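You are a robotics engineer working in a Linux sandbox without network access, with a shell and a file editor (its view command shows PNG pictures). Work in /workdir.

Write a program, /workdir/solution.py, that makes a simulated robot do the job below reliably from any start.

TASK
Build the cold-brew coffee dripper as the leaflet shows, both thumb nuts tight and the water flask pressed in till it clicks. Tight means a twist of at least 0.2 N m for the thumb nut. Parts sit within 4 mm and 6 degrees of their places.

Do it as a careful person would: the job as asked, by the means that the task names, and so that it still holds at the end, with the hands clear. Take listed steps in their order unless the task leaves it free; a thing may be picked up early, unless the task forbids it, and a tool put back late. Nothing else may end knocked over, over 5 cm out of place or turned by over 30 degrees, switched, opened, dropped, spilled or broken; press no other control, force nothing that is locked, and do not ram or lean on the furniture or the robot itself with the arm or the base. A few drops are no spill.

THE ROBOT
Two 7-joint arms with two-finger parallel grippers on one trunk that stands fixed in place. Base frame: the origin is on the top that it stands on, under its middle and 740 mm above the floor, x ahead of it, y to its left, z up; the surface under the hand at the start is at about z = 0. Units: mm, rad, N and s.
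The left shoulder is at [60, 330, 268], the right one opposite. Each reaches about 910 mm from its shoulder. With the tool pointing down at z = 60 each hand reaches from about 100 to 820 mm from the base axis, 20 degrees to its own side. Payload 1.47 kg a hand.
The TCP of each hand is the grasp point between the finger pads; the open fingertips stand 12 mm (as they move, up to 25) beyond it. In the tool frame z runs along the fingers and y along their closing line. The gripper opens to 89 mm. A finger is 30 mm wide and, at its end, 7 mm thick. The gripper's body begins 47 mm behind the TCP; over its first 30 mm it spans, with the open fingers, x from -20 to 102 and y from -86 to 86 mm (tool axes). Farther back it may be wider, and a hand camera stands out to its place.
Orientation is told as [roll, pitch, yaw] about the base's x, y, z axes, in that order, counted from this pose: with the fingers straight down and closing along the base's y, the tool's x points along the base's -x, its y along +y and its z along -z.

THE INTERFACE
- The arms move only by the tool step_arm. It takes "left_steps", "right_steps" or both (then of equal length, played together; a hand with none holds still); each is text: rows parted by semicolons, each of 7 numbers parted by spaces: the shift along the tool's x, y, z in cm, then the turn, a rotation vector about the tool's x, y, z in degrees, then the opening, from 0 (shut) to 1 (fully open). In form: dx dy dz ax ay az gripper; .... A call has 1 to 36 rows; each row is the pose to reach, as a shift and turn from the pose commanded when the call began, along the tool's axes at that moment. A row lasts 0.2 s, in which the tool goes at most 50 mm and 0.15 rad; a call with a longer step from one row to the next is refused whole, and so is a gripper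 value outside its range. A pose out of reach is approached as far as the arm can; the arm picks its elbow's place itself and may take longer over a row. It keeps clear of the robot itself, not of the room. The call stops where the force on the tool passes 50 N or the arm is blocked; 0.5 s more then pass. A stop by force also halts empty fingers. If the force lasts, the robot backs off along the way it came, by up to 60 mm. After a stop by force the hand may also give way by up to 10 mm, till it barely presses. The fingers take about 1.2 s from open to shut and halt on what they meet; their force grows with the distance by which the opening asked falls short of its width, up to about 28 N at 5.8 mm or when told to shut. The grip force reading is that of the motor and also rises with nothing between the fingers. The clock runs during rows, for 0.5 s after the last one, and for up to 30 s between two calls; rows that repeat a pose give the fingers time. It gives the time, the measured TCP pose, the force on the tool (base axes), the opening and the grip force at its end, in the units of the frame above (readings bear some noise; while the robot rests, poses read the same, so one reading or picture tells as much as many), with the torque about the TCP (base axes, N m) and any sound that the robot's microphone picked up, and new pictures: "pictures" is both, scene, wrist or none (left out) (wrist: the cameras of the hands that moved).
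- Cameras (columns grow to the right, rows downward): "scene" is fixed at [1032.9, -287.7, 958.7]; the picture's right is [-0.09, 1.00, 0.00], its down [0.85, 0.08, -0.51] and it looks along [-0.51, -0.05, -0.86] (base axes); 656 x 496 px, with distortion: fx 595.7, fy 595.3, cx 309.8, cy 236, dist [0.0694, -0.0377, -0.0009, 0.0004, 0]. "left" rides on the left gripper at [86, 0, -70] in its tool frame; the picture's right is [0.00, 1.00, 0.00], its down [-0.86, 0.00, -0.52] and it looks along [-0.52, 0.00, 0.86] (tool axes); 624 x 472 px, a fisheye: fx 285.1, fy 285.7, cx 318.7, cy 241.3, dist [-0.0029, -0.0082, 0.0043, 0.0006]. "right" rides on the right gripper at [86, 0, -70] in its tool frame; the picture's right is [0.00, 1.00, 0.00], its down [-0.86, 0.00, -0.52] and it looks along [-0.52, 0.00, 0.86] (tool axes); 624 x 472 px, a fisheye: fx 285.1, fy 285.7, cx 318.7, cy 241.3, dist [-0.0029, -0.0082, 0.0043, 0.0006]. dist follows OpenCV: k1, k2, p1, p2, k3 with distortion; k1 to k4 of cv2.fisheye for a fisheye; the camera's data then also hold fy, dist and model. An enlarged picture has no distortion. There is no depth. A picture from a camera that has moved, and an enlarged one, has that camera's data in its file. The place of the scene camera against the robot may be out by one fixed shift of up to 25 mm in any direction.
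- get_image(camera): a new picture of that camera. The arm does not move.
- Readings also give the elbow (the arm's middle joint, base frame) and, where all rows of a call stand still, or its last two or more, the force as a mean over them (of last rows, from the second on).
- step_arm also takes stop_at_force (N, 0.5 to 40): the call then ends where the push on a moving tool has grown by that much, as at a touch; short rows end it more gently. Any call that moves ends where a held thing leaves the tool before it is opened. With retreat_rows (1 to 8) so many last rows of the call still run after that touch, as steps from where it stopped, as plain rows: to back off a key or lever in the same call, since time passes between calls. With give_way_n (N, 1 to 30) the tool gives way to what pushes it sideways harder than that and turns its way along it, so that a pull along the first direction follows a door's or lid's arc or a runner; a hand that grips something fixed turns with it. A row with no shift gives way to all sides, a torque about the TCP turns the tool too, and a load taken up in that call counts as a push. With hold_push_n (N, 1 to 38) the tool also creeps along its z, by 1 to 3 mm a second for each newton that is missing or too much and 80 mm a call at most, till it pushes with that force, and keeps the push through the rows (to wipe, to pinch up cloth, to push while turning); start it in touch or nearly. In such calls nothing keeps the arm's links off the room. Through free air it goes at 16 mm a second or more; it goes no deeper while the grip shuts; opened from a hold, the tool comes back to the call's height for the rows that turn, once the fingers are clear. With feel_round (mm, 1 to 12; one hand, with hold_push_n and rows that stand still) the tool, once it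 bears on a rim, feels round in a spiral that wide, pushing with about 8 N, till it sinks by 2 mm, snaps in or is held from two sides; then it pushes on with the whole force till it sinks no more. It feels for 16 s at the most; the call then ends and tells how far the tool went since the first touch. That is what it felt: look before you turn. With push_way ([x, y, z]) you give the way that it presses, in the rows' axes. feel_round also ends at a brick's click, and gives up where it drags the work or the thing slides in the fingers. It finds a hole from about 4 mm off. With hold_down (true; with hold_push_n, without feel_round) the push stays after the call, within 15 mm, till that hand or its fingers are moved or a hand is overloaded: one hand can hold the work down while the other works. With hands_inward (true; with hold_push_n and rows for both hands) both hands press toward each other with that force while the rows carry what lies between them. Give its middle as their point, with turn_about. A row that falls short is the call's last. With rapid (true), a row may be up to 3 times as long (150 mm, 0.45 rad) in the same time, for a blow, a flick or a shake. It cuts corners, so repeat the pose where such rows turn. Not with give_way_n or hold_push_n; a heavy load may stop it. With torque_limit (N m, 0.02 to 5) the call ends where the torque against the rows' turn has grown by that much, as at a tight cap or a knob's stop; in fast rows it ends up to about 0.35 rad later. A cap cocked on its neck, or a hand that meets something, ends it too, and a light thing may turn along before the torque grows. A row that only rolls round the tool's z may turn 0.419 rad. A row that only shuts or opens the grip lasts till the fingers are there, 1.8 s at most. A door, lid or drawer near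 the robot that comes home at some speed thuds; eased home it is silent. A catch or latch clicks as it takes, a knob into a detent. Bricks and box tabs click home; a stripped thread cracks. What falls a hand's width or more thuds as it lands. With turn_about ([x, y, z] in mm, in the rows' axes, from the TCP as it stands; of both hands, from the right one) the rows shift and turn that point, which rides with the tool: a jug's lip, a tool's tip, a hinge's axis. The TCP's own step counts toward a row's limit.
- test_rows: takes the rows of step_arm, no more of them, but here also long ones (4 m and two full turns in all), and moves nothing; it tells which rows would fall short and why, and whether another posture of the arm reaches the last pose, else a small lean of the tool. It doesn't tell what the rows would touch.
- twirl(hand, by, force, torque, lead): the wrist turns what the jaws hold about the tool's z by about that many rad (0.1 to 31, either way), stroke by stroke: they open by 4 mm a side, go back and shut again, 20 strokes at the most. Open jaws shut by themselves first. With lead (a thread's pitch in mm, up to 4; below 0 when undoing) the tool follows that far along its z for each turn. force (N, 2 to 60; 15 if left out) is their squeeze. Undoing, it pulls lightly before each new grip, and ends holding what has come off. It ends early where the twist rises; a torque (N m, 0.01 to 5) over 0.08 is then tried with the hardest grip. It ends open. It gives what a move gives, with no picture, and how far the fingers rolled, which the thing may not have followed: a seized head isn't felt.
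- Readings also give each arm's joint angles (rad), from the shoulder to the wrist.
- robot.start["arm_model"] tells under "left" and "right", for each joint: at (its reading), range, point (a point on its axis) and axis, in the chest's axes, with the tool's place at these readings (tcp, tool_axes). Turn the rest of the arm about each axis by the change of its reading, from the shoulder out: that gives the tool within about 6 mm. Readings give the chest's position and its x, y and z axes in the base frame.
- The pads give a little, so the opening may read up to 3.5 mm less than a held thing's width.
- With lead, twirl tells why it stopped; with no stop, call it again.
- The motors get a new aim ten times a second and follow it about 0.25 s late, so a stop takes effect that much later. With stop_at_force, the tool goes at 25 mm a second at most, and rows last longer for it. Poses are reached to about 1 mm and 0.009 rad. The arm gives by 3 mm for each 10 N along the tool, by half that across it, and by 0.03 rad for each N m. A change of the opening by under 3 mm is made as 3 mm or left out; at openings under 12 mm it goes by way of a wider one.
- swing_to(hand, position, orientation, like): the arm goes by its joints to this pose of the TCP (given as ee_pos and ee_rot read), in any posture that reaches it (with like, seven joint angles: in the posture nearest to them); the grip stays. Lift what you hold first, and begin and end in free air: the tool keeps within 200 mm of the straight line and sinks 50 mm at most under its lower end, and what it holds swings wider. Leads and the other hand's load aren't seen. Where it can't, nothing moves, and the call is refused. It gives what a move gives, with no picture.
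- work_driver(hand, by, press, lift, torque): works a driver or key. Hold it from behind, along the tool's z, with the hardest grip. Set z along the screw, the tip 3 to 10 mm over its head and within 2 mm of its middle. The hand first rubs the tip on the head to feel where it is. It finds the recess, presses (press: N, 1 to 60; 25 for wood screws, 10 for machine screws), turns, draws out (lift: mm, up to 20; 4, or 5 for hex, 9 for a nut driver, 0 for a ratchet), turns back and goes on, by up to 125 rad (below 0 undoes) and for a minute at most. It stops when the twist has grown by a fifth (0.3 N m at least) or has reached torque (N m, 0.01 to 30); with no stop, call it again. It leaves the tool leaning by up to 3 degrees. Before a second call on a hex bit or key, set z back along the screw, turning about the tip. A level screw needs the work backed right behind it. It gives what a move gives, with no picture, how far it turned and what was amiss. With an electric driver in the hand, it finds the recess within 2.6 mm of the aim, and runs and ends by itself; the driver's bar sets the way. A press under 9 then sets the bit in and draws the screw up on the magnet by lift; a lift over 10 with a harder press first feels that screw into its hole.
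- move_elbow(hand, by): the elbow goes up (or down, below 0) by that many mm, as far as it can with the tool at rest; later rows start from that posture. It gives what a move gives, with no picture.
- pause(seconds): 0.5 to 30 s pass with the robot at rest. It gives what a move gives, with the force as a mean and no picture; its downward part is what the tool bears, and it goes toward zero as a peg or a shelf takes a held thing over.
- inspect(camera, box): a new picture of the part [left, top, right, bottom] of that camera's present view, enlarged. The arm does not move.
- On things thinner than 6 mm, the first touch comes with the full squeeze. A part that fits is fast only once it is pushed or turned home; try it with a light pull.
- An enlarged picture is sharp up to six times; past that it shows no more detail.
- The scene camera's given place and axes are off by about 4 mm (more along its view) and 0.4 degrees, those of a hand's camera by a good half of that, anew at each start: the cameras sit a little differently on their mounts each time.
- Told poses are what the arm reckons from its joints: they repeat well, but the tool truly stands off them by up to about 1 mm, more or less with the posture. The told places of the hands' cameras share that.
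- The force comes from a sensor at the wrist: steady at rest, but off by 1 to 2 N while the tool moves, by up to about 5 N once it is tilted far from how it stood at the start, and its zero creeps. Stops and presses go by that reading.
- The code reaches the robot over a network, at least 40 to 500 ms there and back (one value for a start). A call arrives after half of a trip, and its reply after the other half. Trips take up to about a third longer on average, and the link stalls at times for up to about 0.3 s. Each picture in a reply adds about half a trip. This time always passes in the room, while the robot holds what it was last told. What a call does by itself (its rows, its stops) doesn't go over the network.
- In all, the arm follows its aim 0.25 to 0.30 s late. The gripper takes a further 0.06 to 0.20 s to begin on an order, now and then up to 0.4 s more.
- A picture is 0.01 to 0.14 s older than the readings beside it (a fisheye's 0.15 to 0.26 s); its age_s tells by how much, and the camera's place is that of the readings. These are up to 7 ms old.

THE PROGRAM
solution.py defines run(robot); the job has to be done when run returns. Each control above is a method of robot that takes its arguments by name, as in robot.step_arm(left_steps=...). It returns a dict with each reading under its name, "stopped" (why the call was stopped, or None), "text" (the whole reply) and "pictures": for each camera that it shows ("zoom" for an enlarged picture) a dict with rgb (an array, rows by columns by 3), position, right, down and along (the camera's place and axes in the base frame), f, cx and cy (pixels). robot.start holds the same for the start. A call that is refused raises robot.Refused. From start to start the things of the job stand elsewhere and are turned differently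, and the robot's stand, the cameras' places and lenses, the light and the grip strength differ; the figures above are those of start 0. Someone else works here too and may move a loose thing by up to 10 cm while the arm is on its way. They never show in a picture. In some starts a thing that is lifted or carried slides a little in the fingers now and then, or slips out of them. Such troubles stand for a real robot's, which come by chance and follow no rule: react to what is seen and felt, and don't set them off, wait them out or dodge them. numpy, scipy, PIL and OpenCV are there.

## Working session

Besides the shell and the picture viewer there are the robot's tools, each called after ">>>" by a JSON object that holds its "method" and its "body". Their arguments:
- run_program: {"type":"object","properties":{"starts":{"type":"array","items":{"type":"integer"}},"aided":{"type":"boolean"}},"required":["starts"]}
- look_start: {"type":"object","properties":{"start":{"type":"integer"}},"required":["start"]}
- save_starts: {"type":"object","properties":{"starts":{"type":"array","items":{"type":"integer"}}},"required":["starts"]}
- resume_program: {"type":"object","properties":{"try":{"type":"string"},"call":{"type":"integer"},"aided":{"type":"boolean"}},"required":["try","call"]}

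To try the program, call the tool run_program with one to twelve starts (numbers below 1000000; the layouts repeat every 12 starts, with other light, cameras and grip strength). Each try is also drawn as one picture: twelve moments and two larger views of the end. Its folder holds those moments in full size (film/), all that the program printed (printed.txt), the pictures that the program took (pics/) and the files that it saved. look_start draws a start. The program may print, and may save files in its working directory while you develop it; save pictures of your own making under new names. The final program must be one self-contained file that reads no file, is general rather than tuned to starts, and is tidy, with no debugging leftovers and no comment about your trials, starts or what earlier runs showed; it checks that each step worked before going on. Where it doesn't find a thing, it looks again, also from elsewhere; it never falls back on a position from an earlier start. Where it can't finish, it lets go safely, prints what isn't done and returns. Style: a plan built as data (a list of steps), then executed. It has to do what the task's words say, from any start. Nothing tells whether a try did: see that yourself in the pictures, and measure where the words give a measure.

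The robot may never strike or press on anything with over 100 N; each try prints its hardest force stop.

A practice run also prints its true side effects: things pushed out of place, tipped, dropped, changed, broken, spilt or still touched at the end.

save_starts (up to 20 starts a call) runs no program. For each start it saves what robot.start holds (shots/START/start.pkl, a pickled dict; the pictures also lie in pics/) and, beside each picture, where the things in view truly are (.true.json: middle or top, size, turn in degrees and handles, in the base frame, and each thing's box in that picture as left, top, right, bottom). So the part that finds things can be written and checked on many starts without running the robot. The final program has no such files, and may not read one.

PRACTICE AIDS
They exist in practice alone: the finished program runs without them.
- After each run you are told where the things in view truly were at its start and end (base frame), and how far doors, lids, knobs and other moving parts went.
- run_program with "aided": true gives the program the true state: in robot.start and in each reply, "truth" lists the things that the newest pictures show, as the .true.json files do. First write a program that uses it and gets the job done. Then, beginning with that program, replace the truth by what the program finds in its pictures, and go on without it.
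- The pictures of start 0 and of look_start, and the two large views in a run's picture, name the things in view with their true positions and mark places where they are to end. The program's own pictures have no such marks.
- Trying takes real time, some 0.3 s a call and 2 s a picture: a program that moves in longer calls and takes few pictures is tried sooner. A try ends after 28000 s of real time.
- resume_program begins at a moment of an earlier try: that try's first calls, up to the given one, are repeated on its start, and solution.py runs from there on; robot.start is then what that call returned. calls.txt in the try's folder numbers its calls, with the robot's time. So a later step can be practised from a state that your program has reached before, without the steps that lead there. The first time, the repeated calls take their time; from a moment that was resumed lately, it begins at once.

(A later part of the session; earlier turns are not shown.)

```bash
cd /workdir && grep -n "\[1602\]" runs/033_start128/log.txt | cut -c1-30; awk '/\[1595\]|\[1599\]|\[1602\]/{p=1} p{print} /\[1625\]|\[1628\]/{exit}' runs/033_start128/log.txt | cut -c1-260; sed -n '1598,1626p' runs/033_start128/calls.txt | tr '\n' ';'
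```

```text
   [1595] t3514 swing_to r {} -> [322.3, -372.3, 226.4] F[0.2, 0.0, 1.3] g88.9  
   [1598] t3517 swing_to r {} -> [341.2, -399.8, 352.5] F[0.2, 0.0, 1.5] g88.9  
   [1599] t3521 swing_to r {} -> [269.2, -129.7, 352.1] F[0.5, 0.1, 0.9] g88.9  
   [1600] t3522 swing_to r {} -> [266.5, -163.0, 227.1] F[0.6, 0.2, 1.2] g88.9  
  fit#175 examine thumb nut | 0.39 p3 [ 0.9  2.6 -2.9] [24.5 -8.6  2.5]
   alikes [0.03 0.31 0.26]
   [1603] t3528 swing_to r {} -> [550.0, -102.9, 166.8] F[0.6, 0.4, 1.3] g88.9  
   [1606] t3535 swing_to r {} -> [511.3, -35.2, 167.4] F[0.9, 0.0, 1.4] g88.9  
  fit#176 examine thumb nut | 0.43 p3 [-2.6 -0.3  3.7] [ 3.6 -4.9  3.4]
   alikes [0.29 0.44 0.46]
  fit#177 examine thumb nut | 0.43 p3 [ 0.1  0.3 -0.5] [ 0. -0. -0.]
   [1609] t3543 swing_to r {} -> [342.1, -369.2, 306.4] F[0.8, 0.2, 1.5] g88.9  
   [1610] t3544 swing_to r {} -> [329.4, -361.6, 249.4] F[0.7, -0.1, 1.3] g88.9  
   [1613] t3549 swing_to r {} -> [362.8, -309.8, 485.0] F[0.9, 0.4, 1.0] g88.9  
   [1614] t3551 swing_to r {} -> [391.5, -203.5, 186.4] F[0.6, -0.2, 1.3] g88.9  
  fit#178 examine thumb nut | 0.33 p3 [-1.5 -1.7 -1.9] [3.7 0.6 1. ]
   alikes [-0.42 -0.54  0.  ]
   [1617] t3556 swing_to r {} -> [281.5, 187.4, 160.0] F[0.5, -0.2, 1.6] g88.9  
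   [1620] t3564 swing_to r {} -> [244.8, 242.3, 425.9] F[0.5, -0.1, 1.2] g88.9  
   [1621] t3566 swing_to r {} -> [247.7, 219.5, 166.6] F[0.2, -0.2, 1.1] g88.9  
  fit#179 examine thumb nut | 0.34 p3 [-0.5 -1.1  6.2] [-2.7  2.3 -1.3]
   alikes [0.34 0.13 0.22]
  fit#180 examine thumb nut | 0.45 p3 [-0.5  1.  -0.6] [-0.  0. -0.]
SETBACK can't find the thumb nut 
===== set in the second nut
   [1624] t3573 swing_to r {} -> [565.9, -23.9, 240.5] F[0.5, -0.1, 1.5] g88.9  
   [1627] t3577 swing_to r {} -> [452.9, -24.6, 240.4] F[0.6, 0.1, 1.6] g88.9  
   [1630] t3584 swing_to r {} -> [432.9, -157.0, 280.5] F[0.5, 0.1, 1.3] g88.9  
   [1633] t3588 swing_to r {} -> [566.1, -136.0, 240.0] F[0.4, 0.1, 1.2] g88.9  
gather thumb nut ((-0.22), ([ 387., -141.,  263.])) ((-0.41), ([ 370., -201.,  291.])) ((-0.7), ([ 648., -137.,  240.]))
   [1636] t3595 swing_to r {} -> [659.0, -360.7, 252.2] F[0.6, 0.1, 1.2] g88.9  
   [1639] t3599 swing_to r {} -> [524.5, -226.2, 252.8] F[0.4, -0.2, 1.6] g88.9  
   [1642] t3602 swing_to r {} -> [381.1, -86.8, 253.2] F[0.7, 0.2, 1.5] g88.9  
   [1645] t3612 swing_to r {} -> [260.1, 32.9, 252.6] F[0.3, 0.0, 1.7] g88.9  
   [1648] t3616 swing_to r {} -> [601.5, -418.6, 239.1] F[0.3, 0.2, 1.7] g88.9  
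   [1651] t3620 swing_to r {} -> [465.9, -283.6, 239.2] F[0.4, -0.5, 1.7] g88.9  
   [1654] t3623 swing_to r {} -> [331.6, -149.1, 239.2] F[0.7, -0.2, 1.3] g88.9  
   [1657] t3626 swing_to r {} -> [197.2, -14.9, 240.1] F[0.7, -0.2, 1.8] g88.9  
   [1660] t3631 swing_to r {} -> [539.1, -480.3, 239.5] F[0.3, -0.2, 1.5] g88.9  
   [1663] t3636 swing_to r {} -> [384.0, -367.2, 280.9] F[0.6, 0.0, 1.3] g88.9  
   [1666] t3638 swing_to r {} -> [378.0, -265.6, 329.6] F[0.3, 0.1, 1.4] g88.9  
   [1667] t3640 swing_to r {} -> [333.9, -173.4, 312.0] F[0.0, 0.1, 1.8] g88.9  
   [1668] t3641 swing_to r {} -> [319.9, -178.3, 252.0] F[0.6, 0.1, 1.3] g88.9  
   [1671] t3644 swing_to r {} -> [334.4, -173.1, 312.8] F[0.5, 0.2, 1.4] g88.9  
   [1672] t3650 swing_to r {} -> [135.6, -79.1, 239.9] F[0.6, 0.3, 1.8] g88.9  
gather thumb nut ((0.02), ([457., 269.,   7.])) ((-0.55), ([572., -37.,  52.])) ((-0.59), ([515., 218.,  55.])) ((-0.69), ([  70., -208.,    3.]))
   [1675] t3665 swing_to r {} -> [707.8, -298.4, 246.0] F[0.3, 0.0, 1.1] g88.9  
   [1678] t3668 swing_to r {} -> [551.1, -141.6, 246.4] F[0.4, 0.6, 1.8] g88.9  
   [1681] t3671 swing_to r {} -> [395.0, 13.5, 245.7] F[0.3, -0.2, 1.0] g88.9  
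   [1684] t3674 swing_to r {} -> [280.5, 128.2, 253.8] F[0.3, 0.1, 1.3] g88.9  
   [1687] t3678 swing_to r {} -> [584.8, -178.4, 257.6] F[0.5, 0.4, 1.6] g88.9  
   [1688] t3680 swing_to r {} -> [553.1, -621.1, 245.5] F[0.3, 0.1, 1.3] g88.9  
   [1691] t3684 swing_to r {} -> [396.8, -465.1, 245.9] F[0.5, 0.3, 1.3] g88.9  
   [1694] t3688 swing_to r {} -> [337.4, -377.0, 316.9] F[0.5, -0.2, 1.3] g88.9  
   [1695] t3689 swing_to r {} -> [244.1, -311.0, 252.8] F[2.3, -2.5, 14.8] g89.2  
   [1698] t3693 swing_to r {} -> [261.1, -315.0, 290.9] F[0.3, -0.1, 1.2] g88.9  
   [1699] t3696 swing_to r {} -> [156.3, -116.5, 325.2] F[0.3, 0.0, 1.3] g88.9  
   [1700] t3697 swing_to r {} -> [128.2, -136.9, 236.3] F[0.5, 0.1, 1.6] g88.9  
   [1703] t3700 swing_to r {} -> [389.3, -196.4, 301.8] F[0.1, 0.1, 1.5] g88.9  
   [1704] t3702 swing_to r {} -> [513.1, -460.8, 222.3] F[0.4, 0.5, 1.8] g88.9  
   [1707] t3705 swing_to r {} -> [473.1, -401.0, 345.7] F[0.3, -0.2, 1.6] g88.9  
   [1708] t3706 swing_to r {} -> [397.5, -348.4, 288.1] F[0.4, 0.2, 1.6] g88.9  
   [1711] t3712 swing_to r {} -> [295.5, -202.1, 377.6] F[0.4, 0.1, 1.2] g88.9  
   [1712] t3715 swing_to r {} -> [202.3, -149.3, 222.4] F[0.6, 0.1, 1.5] g88.9  
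   [1715] t3718 swing_to r {} -> [116.3, -71.1, 235.7] F[0.1, 0.2, 1.4] g88.9  
gather thumb nut ((0.45), ([251., 223.,  13.])) ((0.23), ([492., 211.,  21.])) ((-0.18), ([214., 121.,  64.])) ((-0.2), ([457., 257.,  28.])) ((-0.31), ([-115.,   35.,   62.])) ((-0.64), ([285., 269.,   2.])) ((-0.71), ([480., 144.,  62.]))
   [1718] t3742 swing_to r {} -> [326.4, -373.6, 840.1] F[0.7, -0.1, 1.0] g88.9  
   [1719] t3745 swing_to r {} -> [371.1, 49.3, 586.0] F[0.5, 0.2, 1.1] g88.9  
   [1720] t3747 swing_to r {} -> [278.9, 184.1, 164.0] F[0.7, -0.1, 1.6] g88.9  
   [1723] t3754 swing_to r {} -> [270.3, 218.0, 275.6] F[0.4, -0.2, 1.8] g88.9  
   [1724] t3757 swing_to r {} -> [250.8, 239.3, 286.1] F[0.3, 0.2, 1.4] g88.9  
   [1725] t3758 swing_to r {} -> [245.4, 216.3, 170.3] F[0.1, 0.4, 1.6] g88.9  
  fit#181 examine thumb nut | 0.36 p3 [  1.6   3.2 -12. ] [ 3.4 -2.7 -2.7]
   alikes [-1.06  0.4   0.43]
  fit#182 examine thumb nut | 0.31 p3 [-0.4 -0.9  2.5] [-1.1 -5.1 -1.3]
   [1728] t3767 swing_to r {} -> [497.1, 196.1, 134.1] F[0.2, 0.3, 1.2] g88.9  
   [1731] t3771 swing_to r {} -> [520.2, 210.5, 265.4] F[0.0, 0.1, 1.7] g88.9  
   [1732] t3777 swing_to r {} -> [477.1, 211.6, 135.0] F[0.3, -0.1, 1.8] g88.9  
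  fit#183 examine thumb nut | 0.50 p3 [-1.6 -2.4  5.1] [-6.9  6.3  0.9]
   alikes [0.05 0.05 0.03]
  fit#184 examine thumb nut | 0.31 p3 [-0.3  0.4  0.3] [ 3.2  0.3 -3.9]
   [1735] t3784 swing_to r {} -> [806.2, -347.3, 247.7] F[0.7, -0.2, 1.1] g88.9  
   [1738] t3788 swing_to r {} -> [643.5, -177.8, 253.1] F[0.0, 0.2, 1.7] g88.9  
   [1741] t3792 swing_to r {} -> [444.4, 20.3, 253.1] F[0.2, -0.3, 1.9] g88.9  
   [1744] t3795 swing_to r {} -> [246.4, 218.6, 252.7] F[0.2, 0.0, 1.7] g88.9  
   [1747] t3799 swing_to r {} -> [621.8, -157.8, 245.7] F[0.3, -0.1, 1.4] g88.9  
   [1748] t3800 swing_to r {} -> [544.7, -674.7, 252.8] F[0.0, 0.1, 1.7] g88.9  
   [1751] t3804 swing_to r {} -> [347.8, -473.9, 253.0] F[0.2, -0.1, 1.1] g88.9  
   [1754] t3808 swing_to r {} -> [164.2, -262.4, 299.0] F[0.2, 0.0, 1.5] g88.9  
   [1757] t3815 swing_to r {} -> [-14.9, -142.6, 347.0] F[0.4, 0.3, 1.5] g88.9  
   [1758] t3816 swing_to r {} -> [-31.3, -125.1, 249.4] F[0.3, 0.0, 1.6] g88.9  
NOWAY ([ 2.29, -1.24, -0.28,  2.84, -0.22,  1.29, -0.16]) ([-0.14,  0.49, -0.35,  1.39,  0.36,  1.19, -1.08])
NOWAY ([ 2.29, -1.24, -0.28,  2.84, -0.22,  1.29, -0.16]) ([ 0.77,  0.16, -0.62,  1.81, -0.11,  1.36,  0.94])
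   [1761] t3837 swing_to r {} -> [-15.2, -142.2, 347.0] F[-0.1, 0.0, 1.5] g88.9  
   [1762] t3840 swing_to r {} -> [281.2, -261.8, 383.0] F[0.0, 0.1, 1.6] g88.9  
   [1763] t3843 swing_to r {} -> [129.6, -600.3, 399.6] F[0.1, 0.0, 1.7] g88.9  
   [1764] t3846 swing_to l {} -> [552.1, 153.3, 416.7] F[2.0, 0.1, 0.0] g88.9  
   [1765] t3849 swing_to l {} -> [476.5, -271.9, 246.2] F[1.7, -0.1, 0.2] g88.9  
   [1768] t3854 swing_to l {} -> [554.2, 157.5, 417.8] F[1.6, 0.0, 0.2] g88.9  
   [1769] t3856 swing_to l {} -> [310.1, 410.0, 449.8] F[1.6, -0.1, 0.2] g88.9  
   [1770] t3859 swing_to r {} -> [334.4, -127.7, 299.6] F[0.5, 0.1, 1.8] g88.9  
   [1773] t3863 swing_to r {} -> [118.8, 69.7, 252.5] F[0.2, 0.0, 1.4] g88.9  
gather thumb nut ((0.48), ([ 329., -258.,   62.])) ((0.31), ([563., -47.,  17.])) ((0.27), ([438., 231.,  15.])) ((-0.06), ([320., 297.,   7.])) ((-0.16), ([218., 132.,  57.])) ((-0.37), ([256., 223.,   4.])) ((-0.42), ([512., 205.,  39.])) ((-0.69), ([479., 1
   [1776] t3887 swing_to r {} -> [321.0, -143.4, 417.4] F[0.3, 0.2, 1.7] g88.9  
   [1777] t3889 swing_to r {} -> [299.5, -338.1, 258.2] F[0.4, -0.2, 1.5] g88.9  
   [1780] t3892 swing_to r {} -> [310.3, -350.8, 379.0] F[0.5, -0.1, 1.2] g88.9  
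   [1781] t3896 swing_to r {} -> [227.4, -136.2, 329.2] F[0.2, -0.3, 1.4] g88.9  
   [1782] t3898 swing_to r {} -> [227.9, -172.3, 231.8] F[0.2, -0.1, 1.8] g88.9  
  fit#185 examine thumb nut | 0.50 p3 [-3.7 -0.9 -0.6] [-4.8  1.6 -2.4]
   alikes [0.53 0.45 0.47]
   [1785] t3904 swing_to r {} -> [562.5, -62.2, 130.5] F[0.2, -0.1, 1.1] g88.9  
   [1788] t3910 swing_to r {} -> [568.2, -17.7, 242.5] F[0.0, 0.0, 1.5] g88.9  
   [1789] t3912 swing_to r {} -> [548.9, -40.7, 130.5] F[0.2, 0.1, 1.9] g88.9  
  fit#186 examine thumb nut | 0.29 p3 [0.2 1.3 0.7] [13.3 -5.9 12. ]
   alikes [0.29 0.32 0.12]
  fit#187 examine thumb nut | 0.67 p3 [ 3.1 -2.2 -4. ] [-0.  0. -0.]
   [1792] t3921 swing_to r {} -> [475.7, 199.4, 288.3] F[0.4, -0.2, 1.9] g88.9  
   [1793] t3922 swing_to r {} -> [455.3, 186.7, 167.4] F[0.4, 0.0, 2.0] g88.9  
   [1796] t3929 swing_to r {} -> [390.0, 229.9, 166.9] F[0.1, -0.1, 1.7] g88.9  
  fit#188 examine thumb nut | 0.34 p3 [-3.3 -0.3  6.2] [  5.1 -11.7  11.6]
   alikes [ 0.18  0.17 -0.08]
  fit#189 examine thumb nut | 0.41 p3 [  6.6   2.6 -11.4] [ 0. -0.  0.]
SETBACK can't find the thumb nut 
===== set in the second nut
   [1799] t3935 swing_to r {} -> [565.5, -24.0, 239.3] F[0.2, -0.2, 1.8] g88.9  
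   [1802] t3939 swing_to r {} -> [452.9, -23.8, 239.6] F[0.0, -0.1, 1.8] g88.9  
   [1805] t3947 swing_to r {} -> [432.8, -157.2, 280.4] F[0.3, 0.0, 1.5] g88.9  
   [1808] t3951 swing_to r {} -> [565.9, -135.7, 239.9] F[0.2, -0.2, 1.9] g88.9  
gather thumb nut ((-0.26), ([ 389., -140.,  261.])) ((-0.53), ([ 388., -189.,  303.])) ((-0.59), ([ 639., -166.,  257.])) ((-0.7), ([ 652., -138.,  236.]))
   [1811] t3958 swing_to r {} -> [658.6, -360.7, 253.1] F[0.5, 0.0, 1.9] g88.9  
   [1814] t3963 swing_to r {} -> [524.2, -226.6, 252.9] F[0.4, -0.5, 1.8] g88.9  
   [1817] t3966 swing_to r {} -> [380.4, -86.8, 252.4] F[-0.1, 0.0, 1.7] g88.9  
   [1820] t3974 swing_to r {} -> [261.1, 32.2, 253.0] F[0.3, -0.5, 1.9] g88.9  
   [1823] t3979 swing_to r {} -> [600.8, -416.3, 240.1] F[0.3, -0.2, 1.5] g88.9  
   [1826] t3984 swing_to r {} -> [466.6, -283.3, 239.6] F[0.1, -0.5, 1.9] g88.9  
   [1829] t3987 swing_to r {} -> [332.1, -148.8, 240.2] F[0.5, -0.3, 1.9] g88.9  
   [1832] t3990 swing_to r {} -> [196.8, -14.8, 239.5] F[-0.2, -0.1, 1.8] g88.9  
   [1835] t3995 swing_to r {} -> [538.4, -480.3, 239.6] F[-0.1, 0.0, 1.8] g88.9  
   [1838] t3998 swing_to r {} -> [383.4, -365.5, 280.4] F[0.2, 0.0, 1.8] g88.9  
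   [1841] t4002 swing_to r {} -> [378.3, -265.6, 329.1] F[0.1, -0.1, 1.9] g88.9  
   [1842] t4004 swing_to r {} -> [333.8, -173.9, 311.7] F[-0.2, -0.3, 1.5] g88.9  
   [1843] t4005 swing_to r {} -> [320.1, -178.5, 251.9] F[-0.2, 0.0, 1.6] g88.9  
   [1846] t4008 swing_to r {} -> [334.7, -174.8, 311.9] F[0.2, 0.0, 1.4] g88.9  
   [1847] t4014 swing_to r {} -> [135.0, -78.7, 240.0] F[-0.1, 0.1, 1.7] g88.9  
gather thumb nut ((0.71), ([  77., -202.,   12.])) ((0.23), ([485., 251.,  17.])) ((-0.24), ([479., 245.,  35.])) ((-0.63), ([496., 186.,  60.]))
   [1850] t4029 swing_to r {} -> [129.7, -66.1, 258.8] F[-0.1, 0.2, 1.6] g88.9  
   [1851] t4034 swing_to r {} -> [84.1, -147.7, 166.8] F[0.0, -0.1, 1.4] g88.9  
   [1852] t4036 swing_to r {} -> [147.2, -173.6, 150.9] F[0.3, -0.8, 1.9] g88.9  
   [1855] t4039 swing_to r {} -> [108.9, -153.3, 155.6] F[0.1, -0.5, 1.9] g88.9  
   [1856] t4045 swing_to r {} -> [78.9, -152.2, 161.8] F[0.0, -0.3, 1.8] g88.9  
  fit#190 examine thumb nut | 0.25 p3 [2.9 3.4 1.5] [ -7.7   0.1 -12.9]
   alikes [ 0.23 -0.08  0.04]
  fit#191 examine thumb nut | 0.59 p3 [ 0.4 -0.   0.1] [-0.9 -5.2  1. ]
   [1859] t4054 swing_to r {} -> [168.7, -143.2, 213.0] F[-0.5, -0.6, 2.0] g88.9  
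   [1860] t4055 swing_to r {} -> [151.0, -169.7, 172.2] F[-0.1, -0.1, 1.4] g88.9  
   [1863] t4063 swing_to r {} -> [224.6, -133.5, 305.3] F[-0.3, -0.1, 1.6] g88.9  
   [1864] t4067 swing_to r {} -> [384.2, -244.8, 655.4] F[-0.2, -0.5, 1.2] g88.9  
   [1865] t4069 swing_to r {} -> [304.8, -43.7, 348.7] F[0.0, -0.3, 1.4] g88.9  
   [1866] t4071 swing_to r {} -> [113.2, -174.3, 134.8] F[-0.5, -0.6, 1.5] g88.9  
  fit#192 examine thumb nut | 0.49 p3 [0.2 0.7 1.5] [-1.8 -7.6  3.4]
   alikes [ 0.34 -0.35  0.06]
   [1869] t4075 swing_to r {} -> [544.4, 44.6, 391.5] F[-0.1, 0.2, 1.2] g88.9  
   [1870] t4078 swing_to r {} -> [707.3, -297.0, 245.5] F[-0.2, -0.1, 1.7] g88.9  
   [1873] t4081 swing_to r {} -> [551.3, -141.5, 245.9] F[0.0, -0.2, 1.8] g88.9  
   [1876] t4084 swing_to r {} -> [395.7, 14.3, 246.4] F[-0.2, -0.3, 1.4] g88.9  
   [1879] t4087 swing_to r {} -> [280.3, 129.3, 253.7] F[0.5, 0.2, 1.9] g88.9  
   [1882] t4092 swing_to r {} -> [584.0, -175.2, 257.4] F[0.2, -0.2, 1.9] g88.9  
   [1883] t4094 swing_to r {} -> [551.1, -621.8, 246.2] F[0.0, -0.4, 2.1] g88.9  
   [1886] t4098 swing_to r {} -> [396.6, -467.3, 246.2] F[0.1, -0.3, 1.6] g88.9  
   [1889] t4101 swing_to r {} -> [335.8, -379.3, 316.4] F[0.0, -0.4, 1.7] g88.9  
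   [1890] t4102 swing_to r {} -> [241.1, -311.6, 245.8] F[-0.1, -0.7, 1.5] g88.9  
   [1893] t4106 swing_to r {} -> [260.5, -315.9, 283.0] F[-0.2, 0.1, 1.9] g88.9  
   [1894] t4108 swing_to r {} -> [157.1, -116.9, 325.4] F[0.0, -0.3, 1.7] g88.9  
   [1895] t4110 swing_to r {} -> [127.9, -137.3, 236.0] F[0.1, -0.4, 1.7] g88.9  
   [1898] t4113 swing_to r {} -> [389.9, -196.7, 301.1] F[-0.1, 0.2, 2.1] g88.9  
   [1899] t4116 swing_to r {} -> [512.9, -459.6, 222.6] F[-0.3, 0.1, 1.8] g88.9  
   [1902] t4119 swing_to r {} -> [473.9, -400.7, 345.0] F[0.0, 0.0, 1.5] g88.9  
   [1903] t4121 swing_to r {} -> [397.7, -349.3, 288.3] F[-0.1, 0.1, 1.7] g88.9  
   [1906] t4126 swing_to r {} -> [296.0, -203.1, 378.2] F[-0.2, 0.2, 1.8] g88.9  
   [1907] t4129 swing_to r {} -> [202.1, -149.8, 222.2] F[-0.5, 0.1, 1.8] g88.9  
   [1910] t4132 swing_to r {} -> [116.7, -71.3, 236.0] F[-0.2, 0.0, 1.8] g88.9  
gather thumb nut ((0.44), ([563., -47.,  14.])) ((0.3), ([508., 209.,  11.])) ((0.2), ([463., 250.,  19.])) ((-0.24), ([215., 122.,  64.])) ((-0.3), ([295., 259.,   4.])) ((-0.94), ([256., 231.,  -3.]))
   [1913] t4154 swing_to r {} -> [287.6, -170.9, 524.3] F[0.3, -0.1, 1.9] g88.9  
   [1914] t4156 swing_to r {} -> [162.5, -443.7, 764.9] F[0.2, 0.1, 1.6] g88.9  
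   [1915] t4159 swing_to r {} -> [470.4, -201.2, 578.9] F[-0.2, 0.2, 1.6] g88.9  
   [1916] t4162 swing_to r {} -> [558.3, -95.0, 165.4] F[-0.3, -0.2, 1.4] g88.9  
   [1919] t4168 swing_to r {} -> [519.5, -27.6, 165.1] F[-0.5, 0.1, 1.8] g88.9  
  fit#193 examine thumb nut | 0.41 p3 [-3.2 -5.2  5.8] [-1.1  4.5 -9.6]
< truncated lines 189-1278 >
...at 68 N']
   [3776] t8059 swing_to r {} -> [245.4, 242.4, 426.2] F[-1.0, -2.1, 2.7] g88.9  ['stops so far: 2, the hardest at 68 N']
   [3777] t8061 swing_to r {} -> [248.3, 219.7, 168.0] F[-1.4, -1.9, 2.8] g88.9  ['stops so far: 2, the hardest at 68 N']
  fit#313 examine thumb nut | 0.47 p3 [ 0.  -2.4  1.5] [ 12.7 -12.4  -0.4]
   alikes [ 0.34 -0.4   0.19]
  fit#314 examine thumb nut | 0.49 p3 [-0.9 -1.5  6.6] [-0.  0. -0.]
SETBACK can't find the thumb nut 
===== set in the second nut
   [3780] t8070 swing_to r {} -> [138.1, -117.0, 240.6] F[-1.4, -1.7, 2.9] g88.9  ['stops so far: 2, the hardest at 68 N']
   [3783] t8074 swing_to r {} -> [119.9, -89.6, 353.6] F[-1.4, -2.1, 2.8] g88.9  ['stops so far: 2, the hardest at 68 N']
   [3784] t8076 swing_to r {} -> [87.8, -86.9, 351.0] F[-1.4, -1.8, 2.8] g88.9  ['stops so far: 2, the hardest at 68 N']
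   [3785] t8078 swing_to r {} -> [84.7, -115.5, 245.6] F[-1.6, -1.7, 2.8] g88.9  ['stops so far: 2, the hardest at 68 N']
   [3788] t8084 swing_to r {} -> [92.8, -105.0, 442.9] F[-1.1, -1.6, 2.8] g88.9  ['stops so far: 2, the hardest at 68 N']
POSTURE [ 0.72 -0.77 -0.    2.16 -2.53 -1.35  0.73] [ 1.65 -1.4  -0.17  2.55 -0.06  1.26 -1.57]
   [3789] t8086 swing_to r {} -> [55.6, -140.4, 466.0] F[-0.9, -2.1, 2.7] g88.9  ['stops so far: 2, the hardest at 68 N']
   [3790] t8088 swing_to r {} -> [-124.9, -97.1, 621.6] F[-1.4, -2.8, 3.0] g88.9  ['stops so far: 2, the hardest at 68 N']
   [3791] t8090 swing_to r {} -> [-163.3, -229.4, 745.5] F[-0.9, -2.0, 2.8] g88.9  ['stops so far: 2, the hardest at 68 N']
POSTURE [ 1.56 -1.38  0.33  2.06 -2.69 -0.23  1.02] [ 1.68 -1.44  0.23  2.39 -1.31 -0.09 -0.49]
   [3792] t8092 swing_to r {} -> [-153.4, -179.9, 724.9] F[-1.2, -2.3, 2.6] g88.9  ['stops so far: 2, the hardest at 68 N']
   [3793] t8095 swing_to r {} -> [-160.9, -111.6, 460.3] F[-1.3, -2.2, 2.7] g88.9  ['stops so far: 2, the hardest at 68 N']
   [3794] t8097 swing_to r {} -> [-76.2, -271.0, 232.4] F[-1.8, -1.6, 3.0] g88.9  ['stops so far: 2, the hardest at 68 N']
   [3797] t8102 swing_to r {} -> [-8.7, -142.9, 319.1] F[-1.7, -2.4, 2.7] g88.9  ['stops so far: 2, the hardest at 68 N']
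   [3798] t8106 swing_to r {} -> [141.8, -171.2, 246.5] F[-1.7, -1.8, 3.0] g88.9  ['stops so far: 2, the hardest at 68 N']
gather thumb nut ((-0.56), ([  61., -128.,  262.])) ((-0.59), ([ 15., -34., 284.])) ((-0.67), ([ 32., -22., 257.]))
   [3801] t8113 swing_to r {} -> [659.1, -359.6, 253.3] F[-1.1, -2.0, 3.0] g88.9  ['stops so far: 2, the hardest at 68 N']
   [3804] t8118 swing_to r {} -> [524.1, -226.6, 253.1] F[-1.3, -2.1, 2.9] g88.9  ['stops so far: 2, the hardest at 68 N']
   [3807] t8121 swing_to r {} -> [380.4, -86.6, 252.9] F[-1.1, -2.6, 2.5] g88.9  ['stops so far: 2, the hardest at 68 N']
   [3810] t8129 swing_to r {} -> [261.0, 32.7, 252.6] F[-1.1, -2.3, 2.8] g88.9  ['stops so far: 2, the hardest at 68 N']
   [3813] t8134 swing_to r {} -> [600.8, -416.9, 240.3] F[-1.4, -2.0, 2.6] g88.9  ['stops so far: 2, the hardest at 68 N']
   [3816] t8139 swing_to r {} -> [466.7, -283.4, 240.0] F[-1.4, -2.4, 2.8] g88.9  ['stops so far: 2, the hardest at 68 N']
   [3819] t8142 swing_to r {} -> [331.7, -148.9, 239.6] F[-1.3, -2.4, 3.0] g88.9  ['stops so far: 2, the hardest at 68 N']
   [3822] t8145 swing_to r {} -> [196.9, -14.8, 239.9] F[-1.4, -2.1, 3.0] g88.9  ['stops so far: 2, the hardest at 68 N']
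   [3825] t8150 swing_to r {} -> [538.5, -480.3, 240.1] F[-1.1, -2.0, 3.1] g88.9  ['stops so far: 2, the hardest at 68 N']
   [3828] t8154 swing_to r {} -> [383.9, -367.0, 281.0] F[-1.0, -1.8, 2.8] g88.9  ['stops so far: 2, the hardest at 68 N']
   [3831] t8158 swing_to r {} -> [378.4, -265.0, 328.3] F[-1.3, -2.3, 2.8] g88.9  ['stops so far: 2, the hardest at 68 N']
   [3832] t8160 swing_to r {} -> [333.8, -174.6, 312.1] F[-1.4, -1.9, 2.8] g88.9  ['stops so far: 2, the hardest at 68 N']
   [3833] t8162 swing_to r {} -> [320.1, -178.7, 252.7] F[-0.8, -1.9, 2.7] g88.9  ['stops so far: 2, the hardest at 68 N']
   [3836] t8165 swing_to r {} -> [333.3, -175.4, 311.5] F[-1.3, -1.8, 2.7] g88.9  ['stops so far: 2, the hardest at 68 N']
   [3837] t8170 swing_to r {} -> [135.3, -78.9, 239.8] F[-1.3, -2.1, 2.8] g88.9  ['stops so far: 2, the hardest at 68 N']
gather thumb nut ((0.52), ([237., 236.,  12.])) ((0.24), ([502., 201.,  22.])) ((0.11), ([465., 285.,  21.])) ((-0.12), ([276., 278.,  31.])) ((-0.6), ([459., 189.,  65.]))
   [3840] t8187 swing_to r {} -> [131.8, -64.1, 294.6] F[-1.2, -2.1, 3.0] g88.9  ['stops so far: 2, the hardest at 68 N']
   [3841] t8190 swing_to r {} -> [172.8, -11.6, 573.6] F[-1.3, -2.3, 2.8] g88.9  ['stops so far: 2, the hardest at 68 N']
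   [3842] t8194 swing_to r {} -> [266.4, 198.6, 163.4] F[-0.9, -2.3, 3.1] g88.9  ['stops so far: 2, the hardest at 68 N']
   [3845] t8201 swing_to r {} -> [238.4, 180.1, 262.1] F[-1.3, -2.4, 2.7] g88.9  ['stops so far: 2, the hardest at 68 N']
   [3846] t8202 swing_to r {} -> [227.6, 160.5, 151.6] F[-1.5, -2.2, 2.8] g88.9  ['stops so far: 2, the hardest at 68 N']
  fit#315 examine thumb nut | 0.41 p3 [ 2.1  1.8 -1.1] [  0.1   0.3 -11.3]
   alikes [0.37 0.38 0.46]
  fit#316 examine thumb nut | 0.47 p3 [-0.3 -0.1  0.8] [-0.1  0.   0.3]
   [3849] t8208 swing_to r {} -> [706.9, -295.2, 245.9] F[-1.3, -2.1, 2.7] g88.9  ['stops so far: 2, the hardest at 68 N']
   [3852] t8211 swing_to r {} -> [550.8, -140.0, 245.6] F[-1.3, -2.0, 3.0] g88.9  ['stops so far: 2, the hardest at 68 N']
   [3855] t8216 swing_to r {} -> [396.4, 13.5, 245.6] F[-1.1, -2.2, 2.8] g88.9  ['stops so far: 2, the hardest at 68 N']
   [3858] t8219 swing_to r {} -> [280.3, 128.0, 254.0] F[-1.6, -2.6, 2.8] g88.9  ['stops so far: 2, the hardest at 68 N']
   [3861] t8222 swing_to r {} -> [585.2, -178.3, 256.7] F[-1.0, -2.3, 2.7] g88.9  ['stops so far: 2, the hardest at 68 N']
   [3862] t8224 swing_to r {} -> [552.1, -624.4, 246.2] F[-1.3, -2.2, 3.0] g88.9  ['stops so far: 2, the hardest at 68 N']
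   [3865] t8228 swing_to r {} -> [396.7, -467.4, 245.1] F[-1.3, -1.9, 2.8] g88.9  ['stops so far: 2, the hardest at 68 N']
   [3868] t8231 swing_to r {} -> [336.7, -379.1, 317.2] F[-1.0, -2.1, 3.4] g88.9  ['stops so far: 2, the hardest at 68 N']
   [3869] t8232 swing_to r {} -> [240.9, -311.8, 244.8] F[-1.4, -2.1, 3.0] g88.9  ['stops so far: 2, the hardest at 68 N']
   [3872] t8235 swing_to r {} -> [259.6, -316.4, 282.0] F[-1.2, -2.0, 2.8] g88.9  ['stops so far: 2, the hardest at 68 N']
   [3873] t8238 swing_to r {} -> [156.6, -117.0, 324.9] F[-1.3, -1.7, 2.9] g88.9  ['stops so far: 2, the hardest at 68 N']
   [3874] t8239 swing_to r {} -> [127.7, -137.3, 236.2] F[-0.8, -2.0, 3.2] g88.9  ['stops so far: 2, the hardest at 68 N']
   [3877] t8243 swing_to r {} -> [389.1, -197.1, 301.8] F[-1.3, -2.1, 3.0] g88.9  ['stops so far: 2, the hardest at 68 N']
   [3878] t8245 swing_to r {} -> [513.0, -460.6, 222.8] F[-0.9, -2.3, 2.9] g88.9  ['stops so far: 2, the hardest at 68 N']
   [3881] t8248 swing_to r {} -> [472.8, -400.3, 345.7] F[-1.1, -2.3, 3.0] g88.9  ['stops so far: 2, the hardest at 68 N']
   [3882] t8250 swing_to r {} -> [397.5, -349.2, 288.3] F[-1.4, -1.7, 2.7] g88.9  ['stops so far: 2, the hardest at 68 N']
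   [3885] t8255 swing_to r {} -> [294.9, -202.8, 378.3] F[-1.2, -2.5, 3.0] g88.9  ['stops so far: 2, the hardest at 68 N']
   [3886] t8258 swing_to r {} -> [201.4, -149.4, 222.5] F[-1.0, -2.1, 3.0] g88.9  ['stops so far: 2, the hardest at 68 N']
   [3889] t8261 swing_to r {} -> [115.6, -70.8, 235.5] F[-1.4, -2.4, 2.9] g88.9  ['stops so far: 2, the hardest at 68 N']
gather thumb nut ((0.48), ([259., 210.,  12.])) ((0.45), ([207., 275.,  13.])) ((-0.46), ([488., 165.,  34.])) ((-0.5), ([203., 263.,  47.])) ((-0.56), ([182., 227.,  68.])) ((-0.61), ([202., 190.,  70.])) ((-1.64), ([287., 281.,  -6.]))
   [3892] t8286 swing_to r {} -> [258.8, -97.1, 325.0] F[-1.3, -1.7, 2.6] g88.9  ['stops so far: 2, the hardest at 68 N']
   [3893] t8290 swing_to r {} -> [286.1, 171.2, 162.8] F[-0.9, -2.2, 3.1] g88.9  ['stops so far: 2, the hardest at 68 N']
   [3896] t8298 swing_to r {} -> [259.5, 226.4, 283.8] F[-1.0, -2.3, 3.1] g88.9  ['stops so far: 2, the hardest at 68 N']
   [3897] t8299 swing_to r {} -> [253.1, 203.6, 169.6] F[-0.7, -2.3, 3.3] g88.9  ['stops so far: 2, the hardest at 68 N']
  fit#317 examine thumb nut | 0.35 p3 [-1.2  1.8 -3.9] [ 10.4 -11.    1.1]
   alikes [-0.11 -0.33  0.02]
  fit#318 examine thumb nut | 0.43 p3 [ 2.9  2.  -9.7] [-0.  0. -0.]
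   [3900] t8304 swing_to r {} -> [258.9, 226.4, 283.0] F[-1.1, -2.2, 3.1] g88.9  ['stops so far: 2, the hardest at 68 N']
   [3901] t8308 swing_to r {} -> [253.6, 239.6, 278.3] F[-1.3, -2.1, 3.2] g88.9  ['stops so far: 2, the hardest at 68 N']
   [3902] t8312 swing_to r {} -> [238.6, 239.4, 164.5] F[-1.1, -2.3, 3.1] g88.9  ['stops so far: 2, the hardest at 68 N']
   [3905] t8319 swing_to r {} -> [202.0, 198.7, 352.9] F[-1.4, -2.4, 3.2] g88.9  ['stops so far: 2, the hardest at 68 N']
   [3906] t8321 swing_to r {} -> [196.9, 174.1, 196.4] F[-1.4, -2.4, 3.0] g88.9  ['stops so far: 2, the hardest at 68 N']
   [3907] t8322 swing_to r {} -> [202.4, 198.4, 152.4] F[-1.5, -2.3, 2.9] g88.9  ['stops so far: 2, the hardest at 68 N']
  fit#319 examine thumb nut | 0.40 p3 [ 0.9  2.3 -2.8] [ 2.2 -3.9  1.5]
   alikes [ 0.1  -0.04  0.26]
  fit#320 examine thumb nut | 0.43 p3 [ 0.5  0.2 -1.2] [ 0. -0.  0.]
   [3910] t8327 swing_to r {} -> [196.0, 174.2, 197.1] F[-1.3, -2.2, 3.2] g88.9  ['stops so far: 2, the hardest at 68 N']
   [3911] t8329 swing_to r {} -> [608.9, 67.1, 242.7] F[-1.2, -2.2, 2.9] g88.9  ['stops so far: 2, the hardest at 68 N']
   [3912] t8332 swing_to r {} -> [806.8, -347.5, 247.9] F[-1.3, -2.0, 3.4] g88.9  ['stops so far: 2, the hardest at 68 N']
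   [3915] t8336 swing_to r {} -> [643.2, -177.6, 253.0] F[-1.6, -2.6, 3.5] g88.9  ['stops so far: 2, the hardest at 68 N']
   [3918] t8340 swing_to r {} -> [444.3, 20.5, 252.7] F[-1.5, -2.3, 3.0] g88.9  ['stops so far: 2, the hardest at 68 N']
   [3921] t8343 swing_to r {} -> [246.2, 218.5, 252.7] F[-1.5, -2.5, 3.2] g88.9  ['stops so far: 2, the hardest at 68 N']
   [3924] t8347 swing_to r {} -> [619.4, -152.9, 246.2] F[-1.5, -2.3, 3.1] g88.9  ['stops so far: 2, the hardest at 68 N']
   [3925] t8350 swing_to r {} -> [546.4, -670.6, 253.1] F[-1.3, -2.2, 3.2] g88.9  ['stops so far: 2, the hardest at 68 N']
   [3928] t8354 swing_to r {} -> [348.0, -473.2, 252.6] F[-1.3, -2.1, 3.3] g88.9  ['stops so far: 2, the hardest at 68 N']
   [3931] t8358 swing_to r {} -> [164.2, -261.6, 299.4] F[-1.2, -2.6, 3.3] g88.9  ['stops so far: 2, the hardest at 68 N']
   [3934] t8365 swing_to r {} -> [-14.9, -141.4, 346.9] F[-1.3, -2.2, 3.3] g88.9  ['stops so far: 2, the hardest at 68 N']
   [3935] t8366 swing_to r {} -> [-32.3, -124.1, 249.3] F[-1.7, -2.1, 3.1] g88.9  ['stops so far: 2, the hardest at 68 N']
   [3938] t8376 swing_to r {} -> [-23.9, -132.5, 298.7] F[-1.4, -2.4, 3.2] g88.9  ['stops so far: 2, the hardest at 68 N']
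   [3939] t8379 swing_to r {} -> [203.2, -197.9, 286.3] F[-1.5, -2.1, 3.4] g88.9  ['stops so far: 2, the hardest at 68 N']
   [3940] t8381 swing_to r {} -> [437.8, -225.7, 365.0] F[-1.4, -2.1, 3.3] g88.9  ['stops so far: 2, the hardest at 68 N']
   [3941] t8384 swing_to r {} -> [660.0, -540.9, 250.9] F[-1.9, -2.3, 3.2] g88.9  ['stops so far: 2, the hardest at 68 N']
   [3944] t8388 swing_to r {} -> [516.0, -325.1, 253.1] F[-1.4, -2.5, 3.3] g88.9  ['stops so far: 2, the hardest at 68 N']
   [3947] t8393 swing_to r {} -> [334.6, -84.1, 246.6] F[-1.0, -2.4, 3.0] g88.9  ['stops so far: 2, the hardest at 68 N']
   [3950] t8396 swing_to r {} -> [118.8, 69.8, 253.0] F[-1.8, -2.2, 3.1] g88.9  ['stops so far: 2, the hardest at 68 N']
gather thumb nut ((0.45), ([259., 215.,  15.])) ((0.35), ([312., 320.,  17.])) ((0.34), ([199., 274.,  22.])) ((-0.05), ([520., 202.,  29.])) ((-0.2), ([ 354., -299.,   47.])) ((-0.55), ([308., 185.,  47.])) ((-0.62), ([ 537., -130.,   49.])) ((-0.64), ([488.,
   [3953] t8425 swing_to r {} -> [287.0, 175.3, 165.4] F[-1.3, -2.7, 3.4] g88.9  ['stops so far: 2, the hardest at 68 N']
   [3956] t8432 swing_to r {} -> [271.8, 218.0, 128.4] F[-1.6, -2.1, 3.5] g88.9  ['stops so far: 2, the hardest at 68 N']
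  fit#321 examine thumb nut | 0.34 p3 [-3.   2.4 -0.4] [  0.2   3.3 -10.4]
   alikes [0.35 0.33 0.36]
  fit#322 examine thumb nut | 0.36 p3 [ 3.2  1.8 -6.8] [-2.4  2.4  0. ]
   [3959] t8441 swing_to r {} -> [339.6, 329.2, 263.7] F[-1.8, -2.2, 3.8] g88.9  ['stops so far: 2, the hardest at 68 N']
   [3960] t8442 swing_to r {} -> [320.5, 307.0, 130.1] F[-1.4, -2.1, 3.2] g88.9  ['stops so far: 2, the hardest at 68 N']
   [3963] t8449 swing_to r {} -> [298.4, 343.9, 266.0] F[-1.5, -2.2, 3.4] g88.9  ['stops so far: 2, the hardest at 68 N']
   [3964] t8450 swing_to r {} -> [297.0, 315.8, 131.3] F[-1.5, -1.8, 3.1] g88.9  ['stops so far: 2, the hardest at 68 N']
  fit#323 examine thumb nut | 0.42 p3 [ 0.4 -1.7  1.8] [-1.8  5.1 -2.9]
   alikes [0.35 0.02 0.28]
  fit#324 examine thumb nut | 0.34 p3 [-0.1 -0.1  0.2] [-1.4  0.7 -2.2]
   [3967] t8455 swing_to r {} -> [298.8, 343.8, 262.9] F[-1.4, -2.2, 3.7] g88.9  ['stops so far: 2, the hardest at 68 N']
   [3968] t8461 swing_to r {} -> [210.3, 263.2, 134.3] F[-1.4, -2.1, 3.6] g88.9  ['stops so far: 2, the hardest at 68 N']
   [3971] t8467 swing_to r {} -> [239.7, 274.9, 264.1] F[-1.8, -1.9, 3.7] g88.9  ['stops so far: 2, the hardest at 68 N']
   [3972] t8470 swing_to r {} -> [252.9, 261.7, 278.5] F[-1.5, -2.2, 3.6] g88.9  ['stops so far: 2, the hardest at 68 N']
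   [3973] t8472 swing_to r {} -> [239.0, 243.1, 171.5] F[-1.4, -2.1, 4.1] g88.9  ['stops so far: 2, the hardest at 68 N']
   [3976] t8474 swing_to r {} -> [253.2, 261.9, 277.7] F[-1.7, -2.1, 3.7] g88.9  ['stops so far: 2, the hardest at 68 N']
   [3977] t8478 swing_to r {} -> [247.9, 262.7, 172.2] F[-1.8, -2.3, 3.9] g88.9  ['stops so far: 2, the hardest at 68 N']
  fit#325 examine thumb nut | 0.42 p3 [ 0.1  3.1 -7.3] [-6.1  6.1 -0.3]
   alikes [0.43 0.18 0.34]
  fit#326 examine thumb nut | 0.42 p3 [ 0.1 -1.4 -0.8] [ 0. -0.  0.]
SETBACK can't find the thumb nut 
   [3980] t8484 swing_to r {} -> [531.3, -332.5, 339.0] F[-1.8, -2.5, 3.7] g88.9  ['stops so far: 2, the hardest at 68 N']
   [3981] t8486 swing_to r {} -> [129.3, -599.5, 400.3] F[-1.4, -2.5, 3.6] g88.9  ['stops so far: 2, the hardest at 68 N']
1598 3517.0 s swing_to;1599 3520.8 s swing_to;1600 3522.2 s swing_to;1601 3523.4 s pause;1602 3523.6 s inspect;1603 3528.5 s swing_to;1604 3529.7 s pause;1605 3529.9 s inspect;1606 3534.7 s swing_to;1607 3536.0 s pause;1608 3536.2 s inspect;1609 3543.1 s swing_to;1610 3544.3 s swing_to;1611 3545.5 s pause;1612 3545.8 s inspect;1613 3548.6 s swing_to;1614 3550.9 s swing_to;1615 3552.2 s pause;1616 3552.4 s inspect;1617 3556.5 s swing_to;1618 3557.7 s pause;1619 3557.9 s inspect;1620 3564.2 s swing_to;1621 3565.6 s swing_to;1622 3566.8 s pause;1623 3567.0 s inspect;1624 3572.6 s swing_to;1625 3573.9 s pause;1626 3574.1 s get_image;
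```

```bash
cd /workdir; wc -l src/*; cat final.sh build.sh; ls runs | tail -5
```

```text
    15 src/00_head.py
   318 src/10_geometry.py
   124 src/20_parts.py
   216 src/30_vision.py
   253 src/33_finding.py
   167 src/40_arm.py
   429 src/50_planning.py
   189 src/60_rig.py
   355 src/70_scout.py
   487 src/80_work.py
    30 src/90_plan.py
  2583 total
#!/bin/sh
cd /workdir; cat src/*.py | grep -v '#DEV$' > solution.py; python3 -c "import ast;ast.parse(open('solution.py').read())" && wc -l solution.py; awk 'length>120{print FILENAME": "FNR": "length}' solution.py; grep -n "LOG\|traceback" solution.py
#!/bin/sh
# build.sh [extra files appended]
cd /workdir; cat src/*.py "$@" > solution.py; python3 -c "import ast;ast.parse(open('solution.py').read())" && wc -l solution.py
033_start126
033_start127
033_start128
033_start129
033_start130
```

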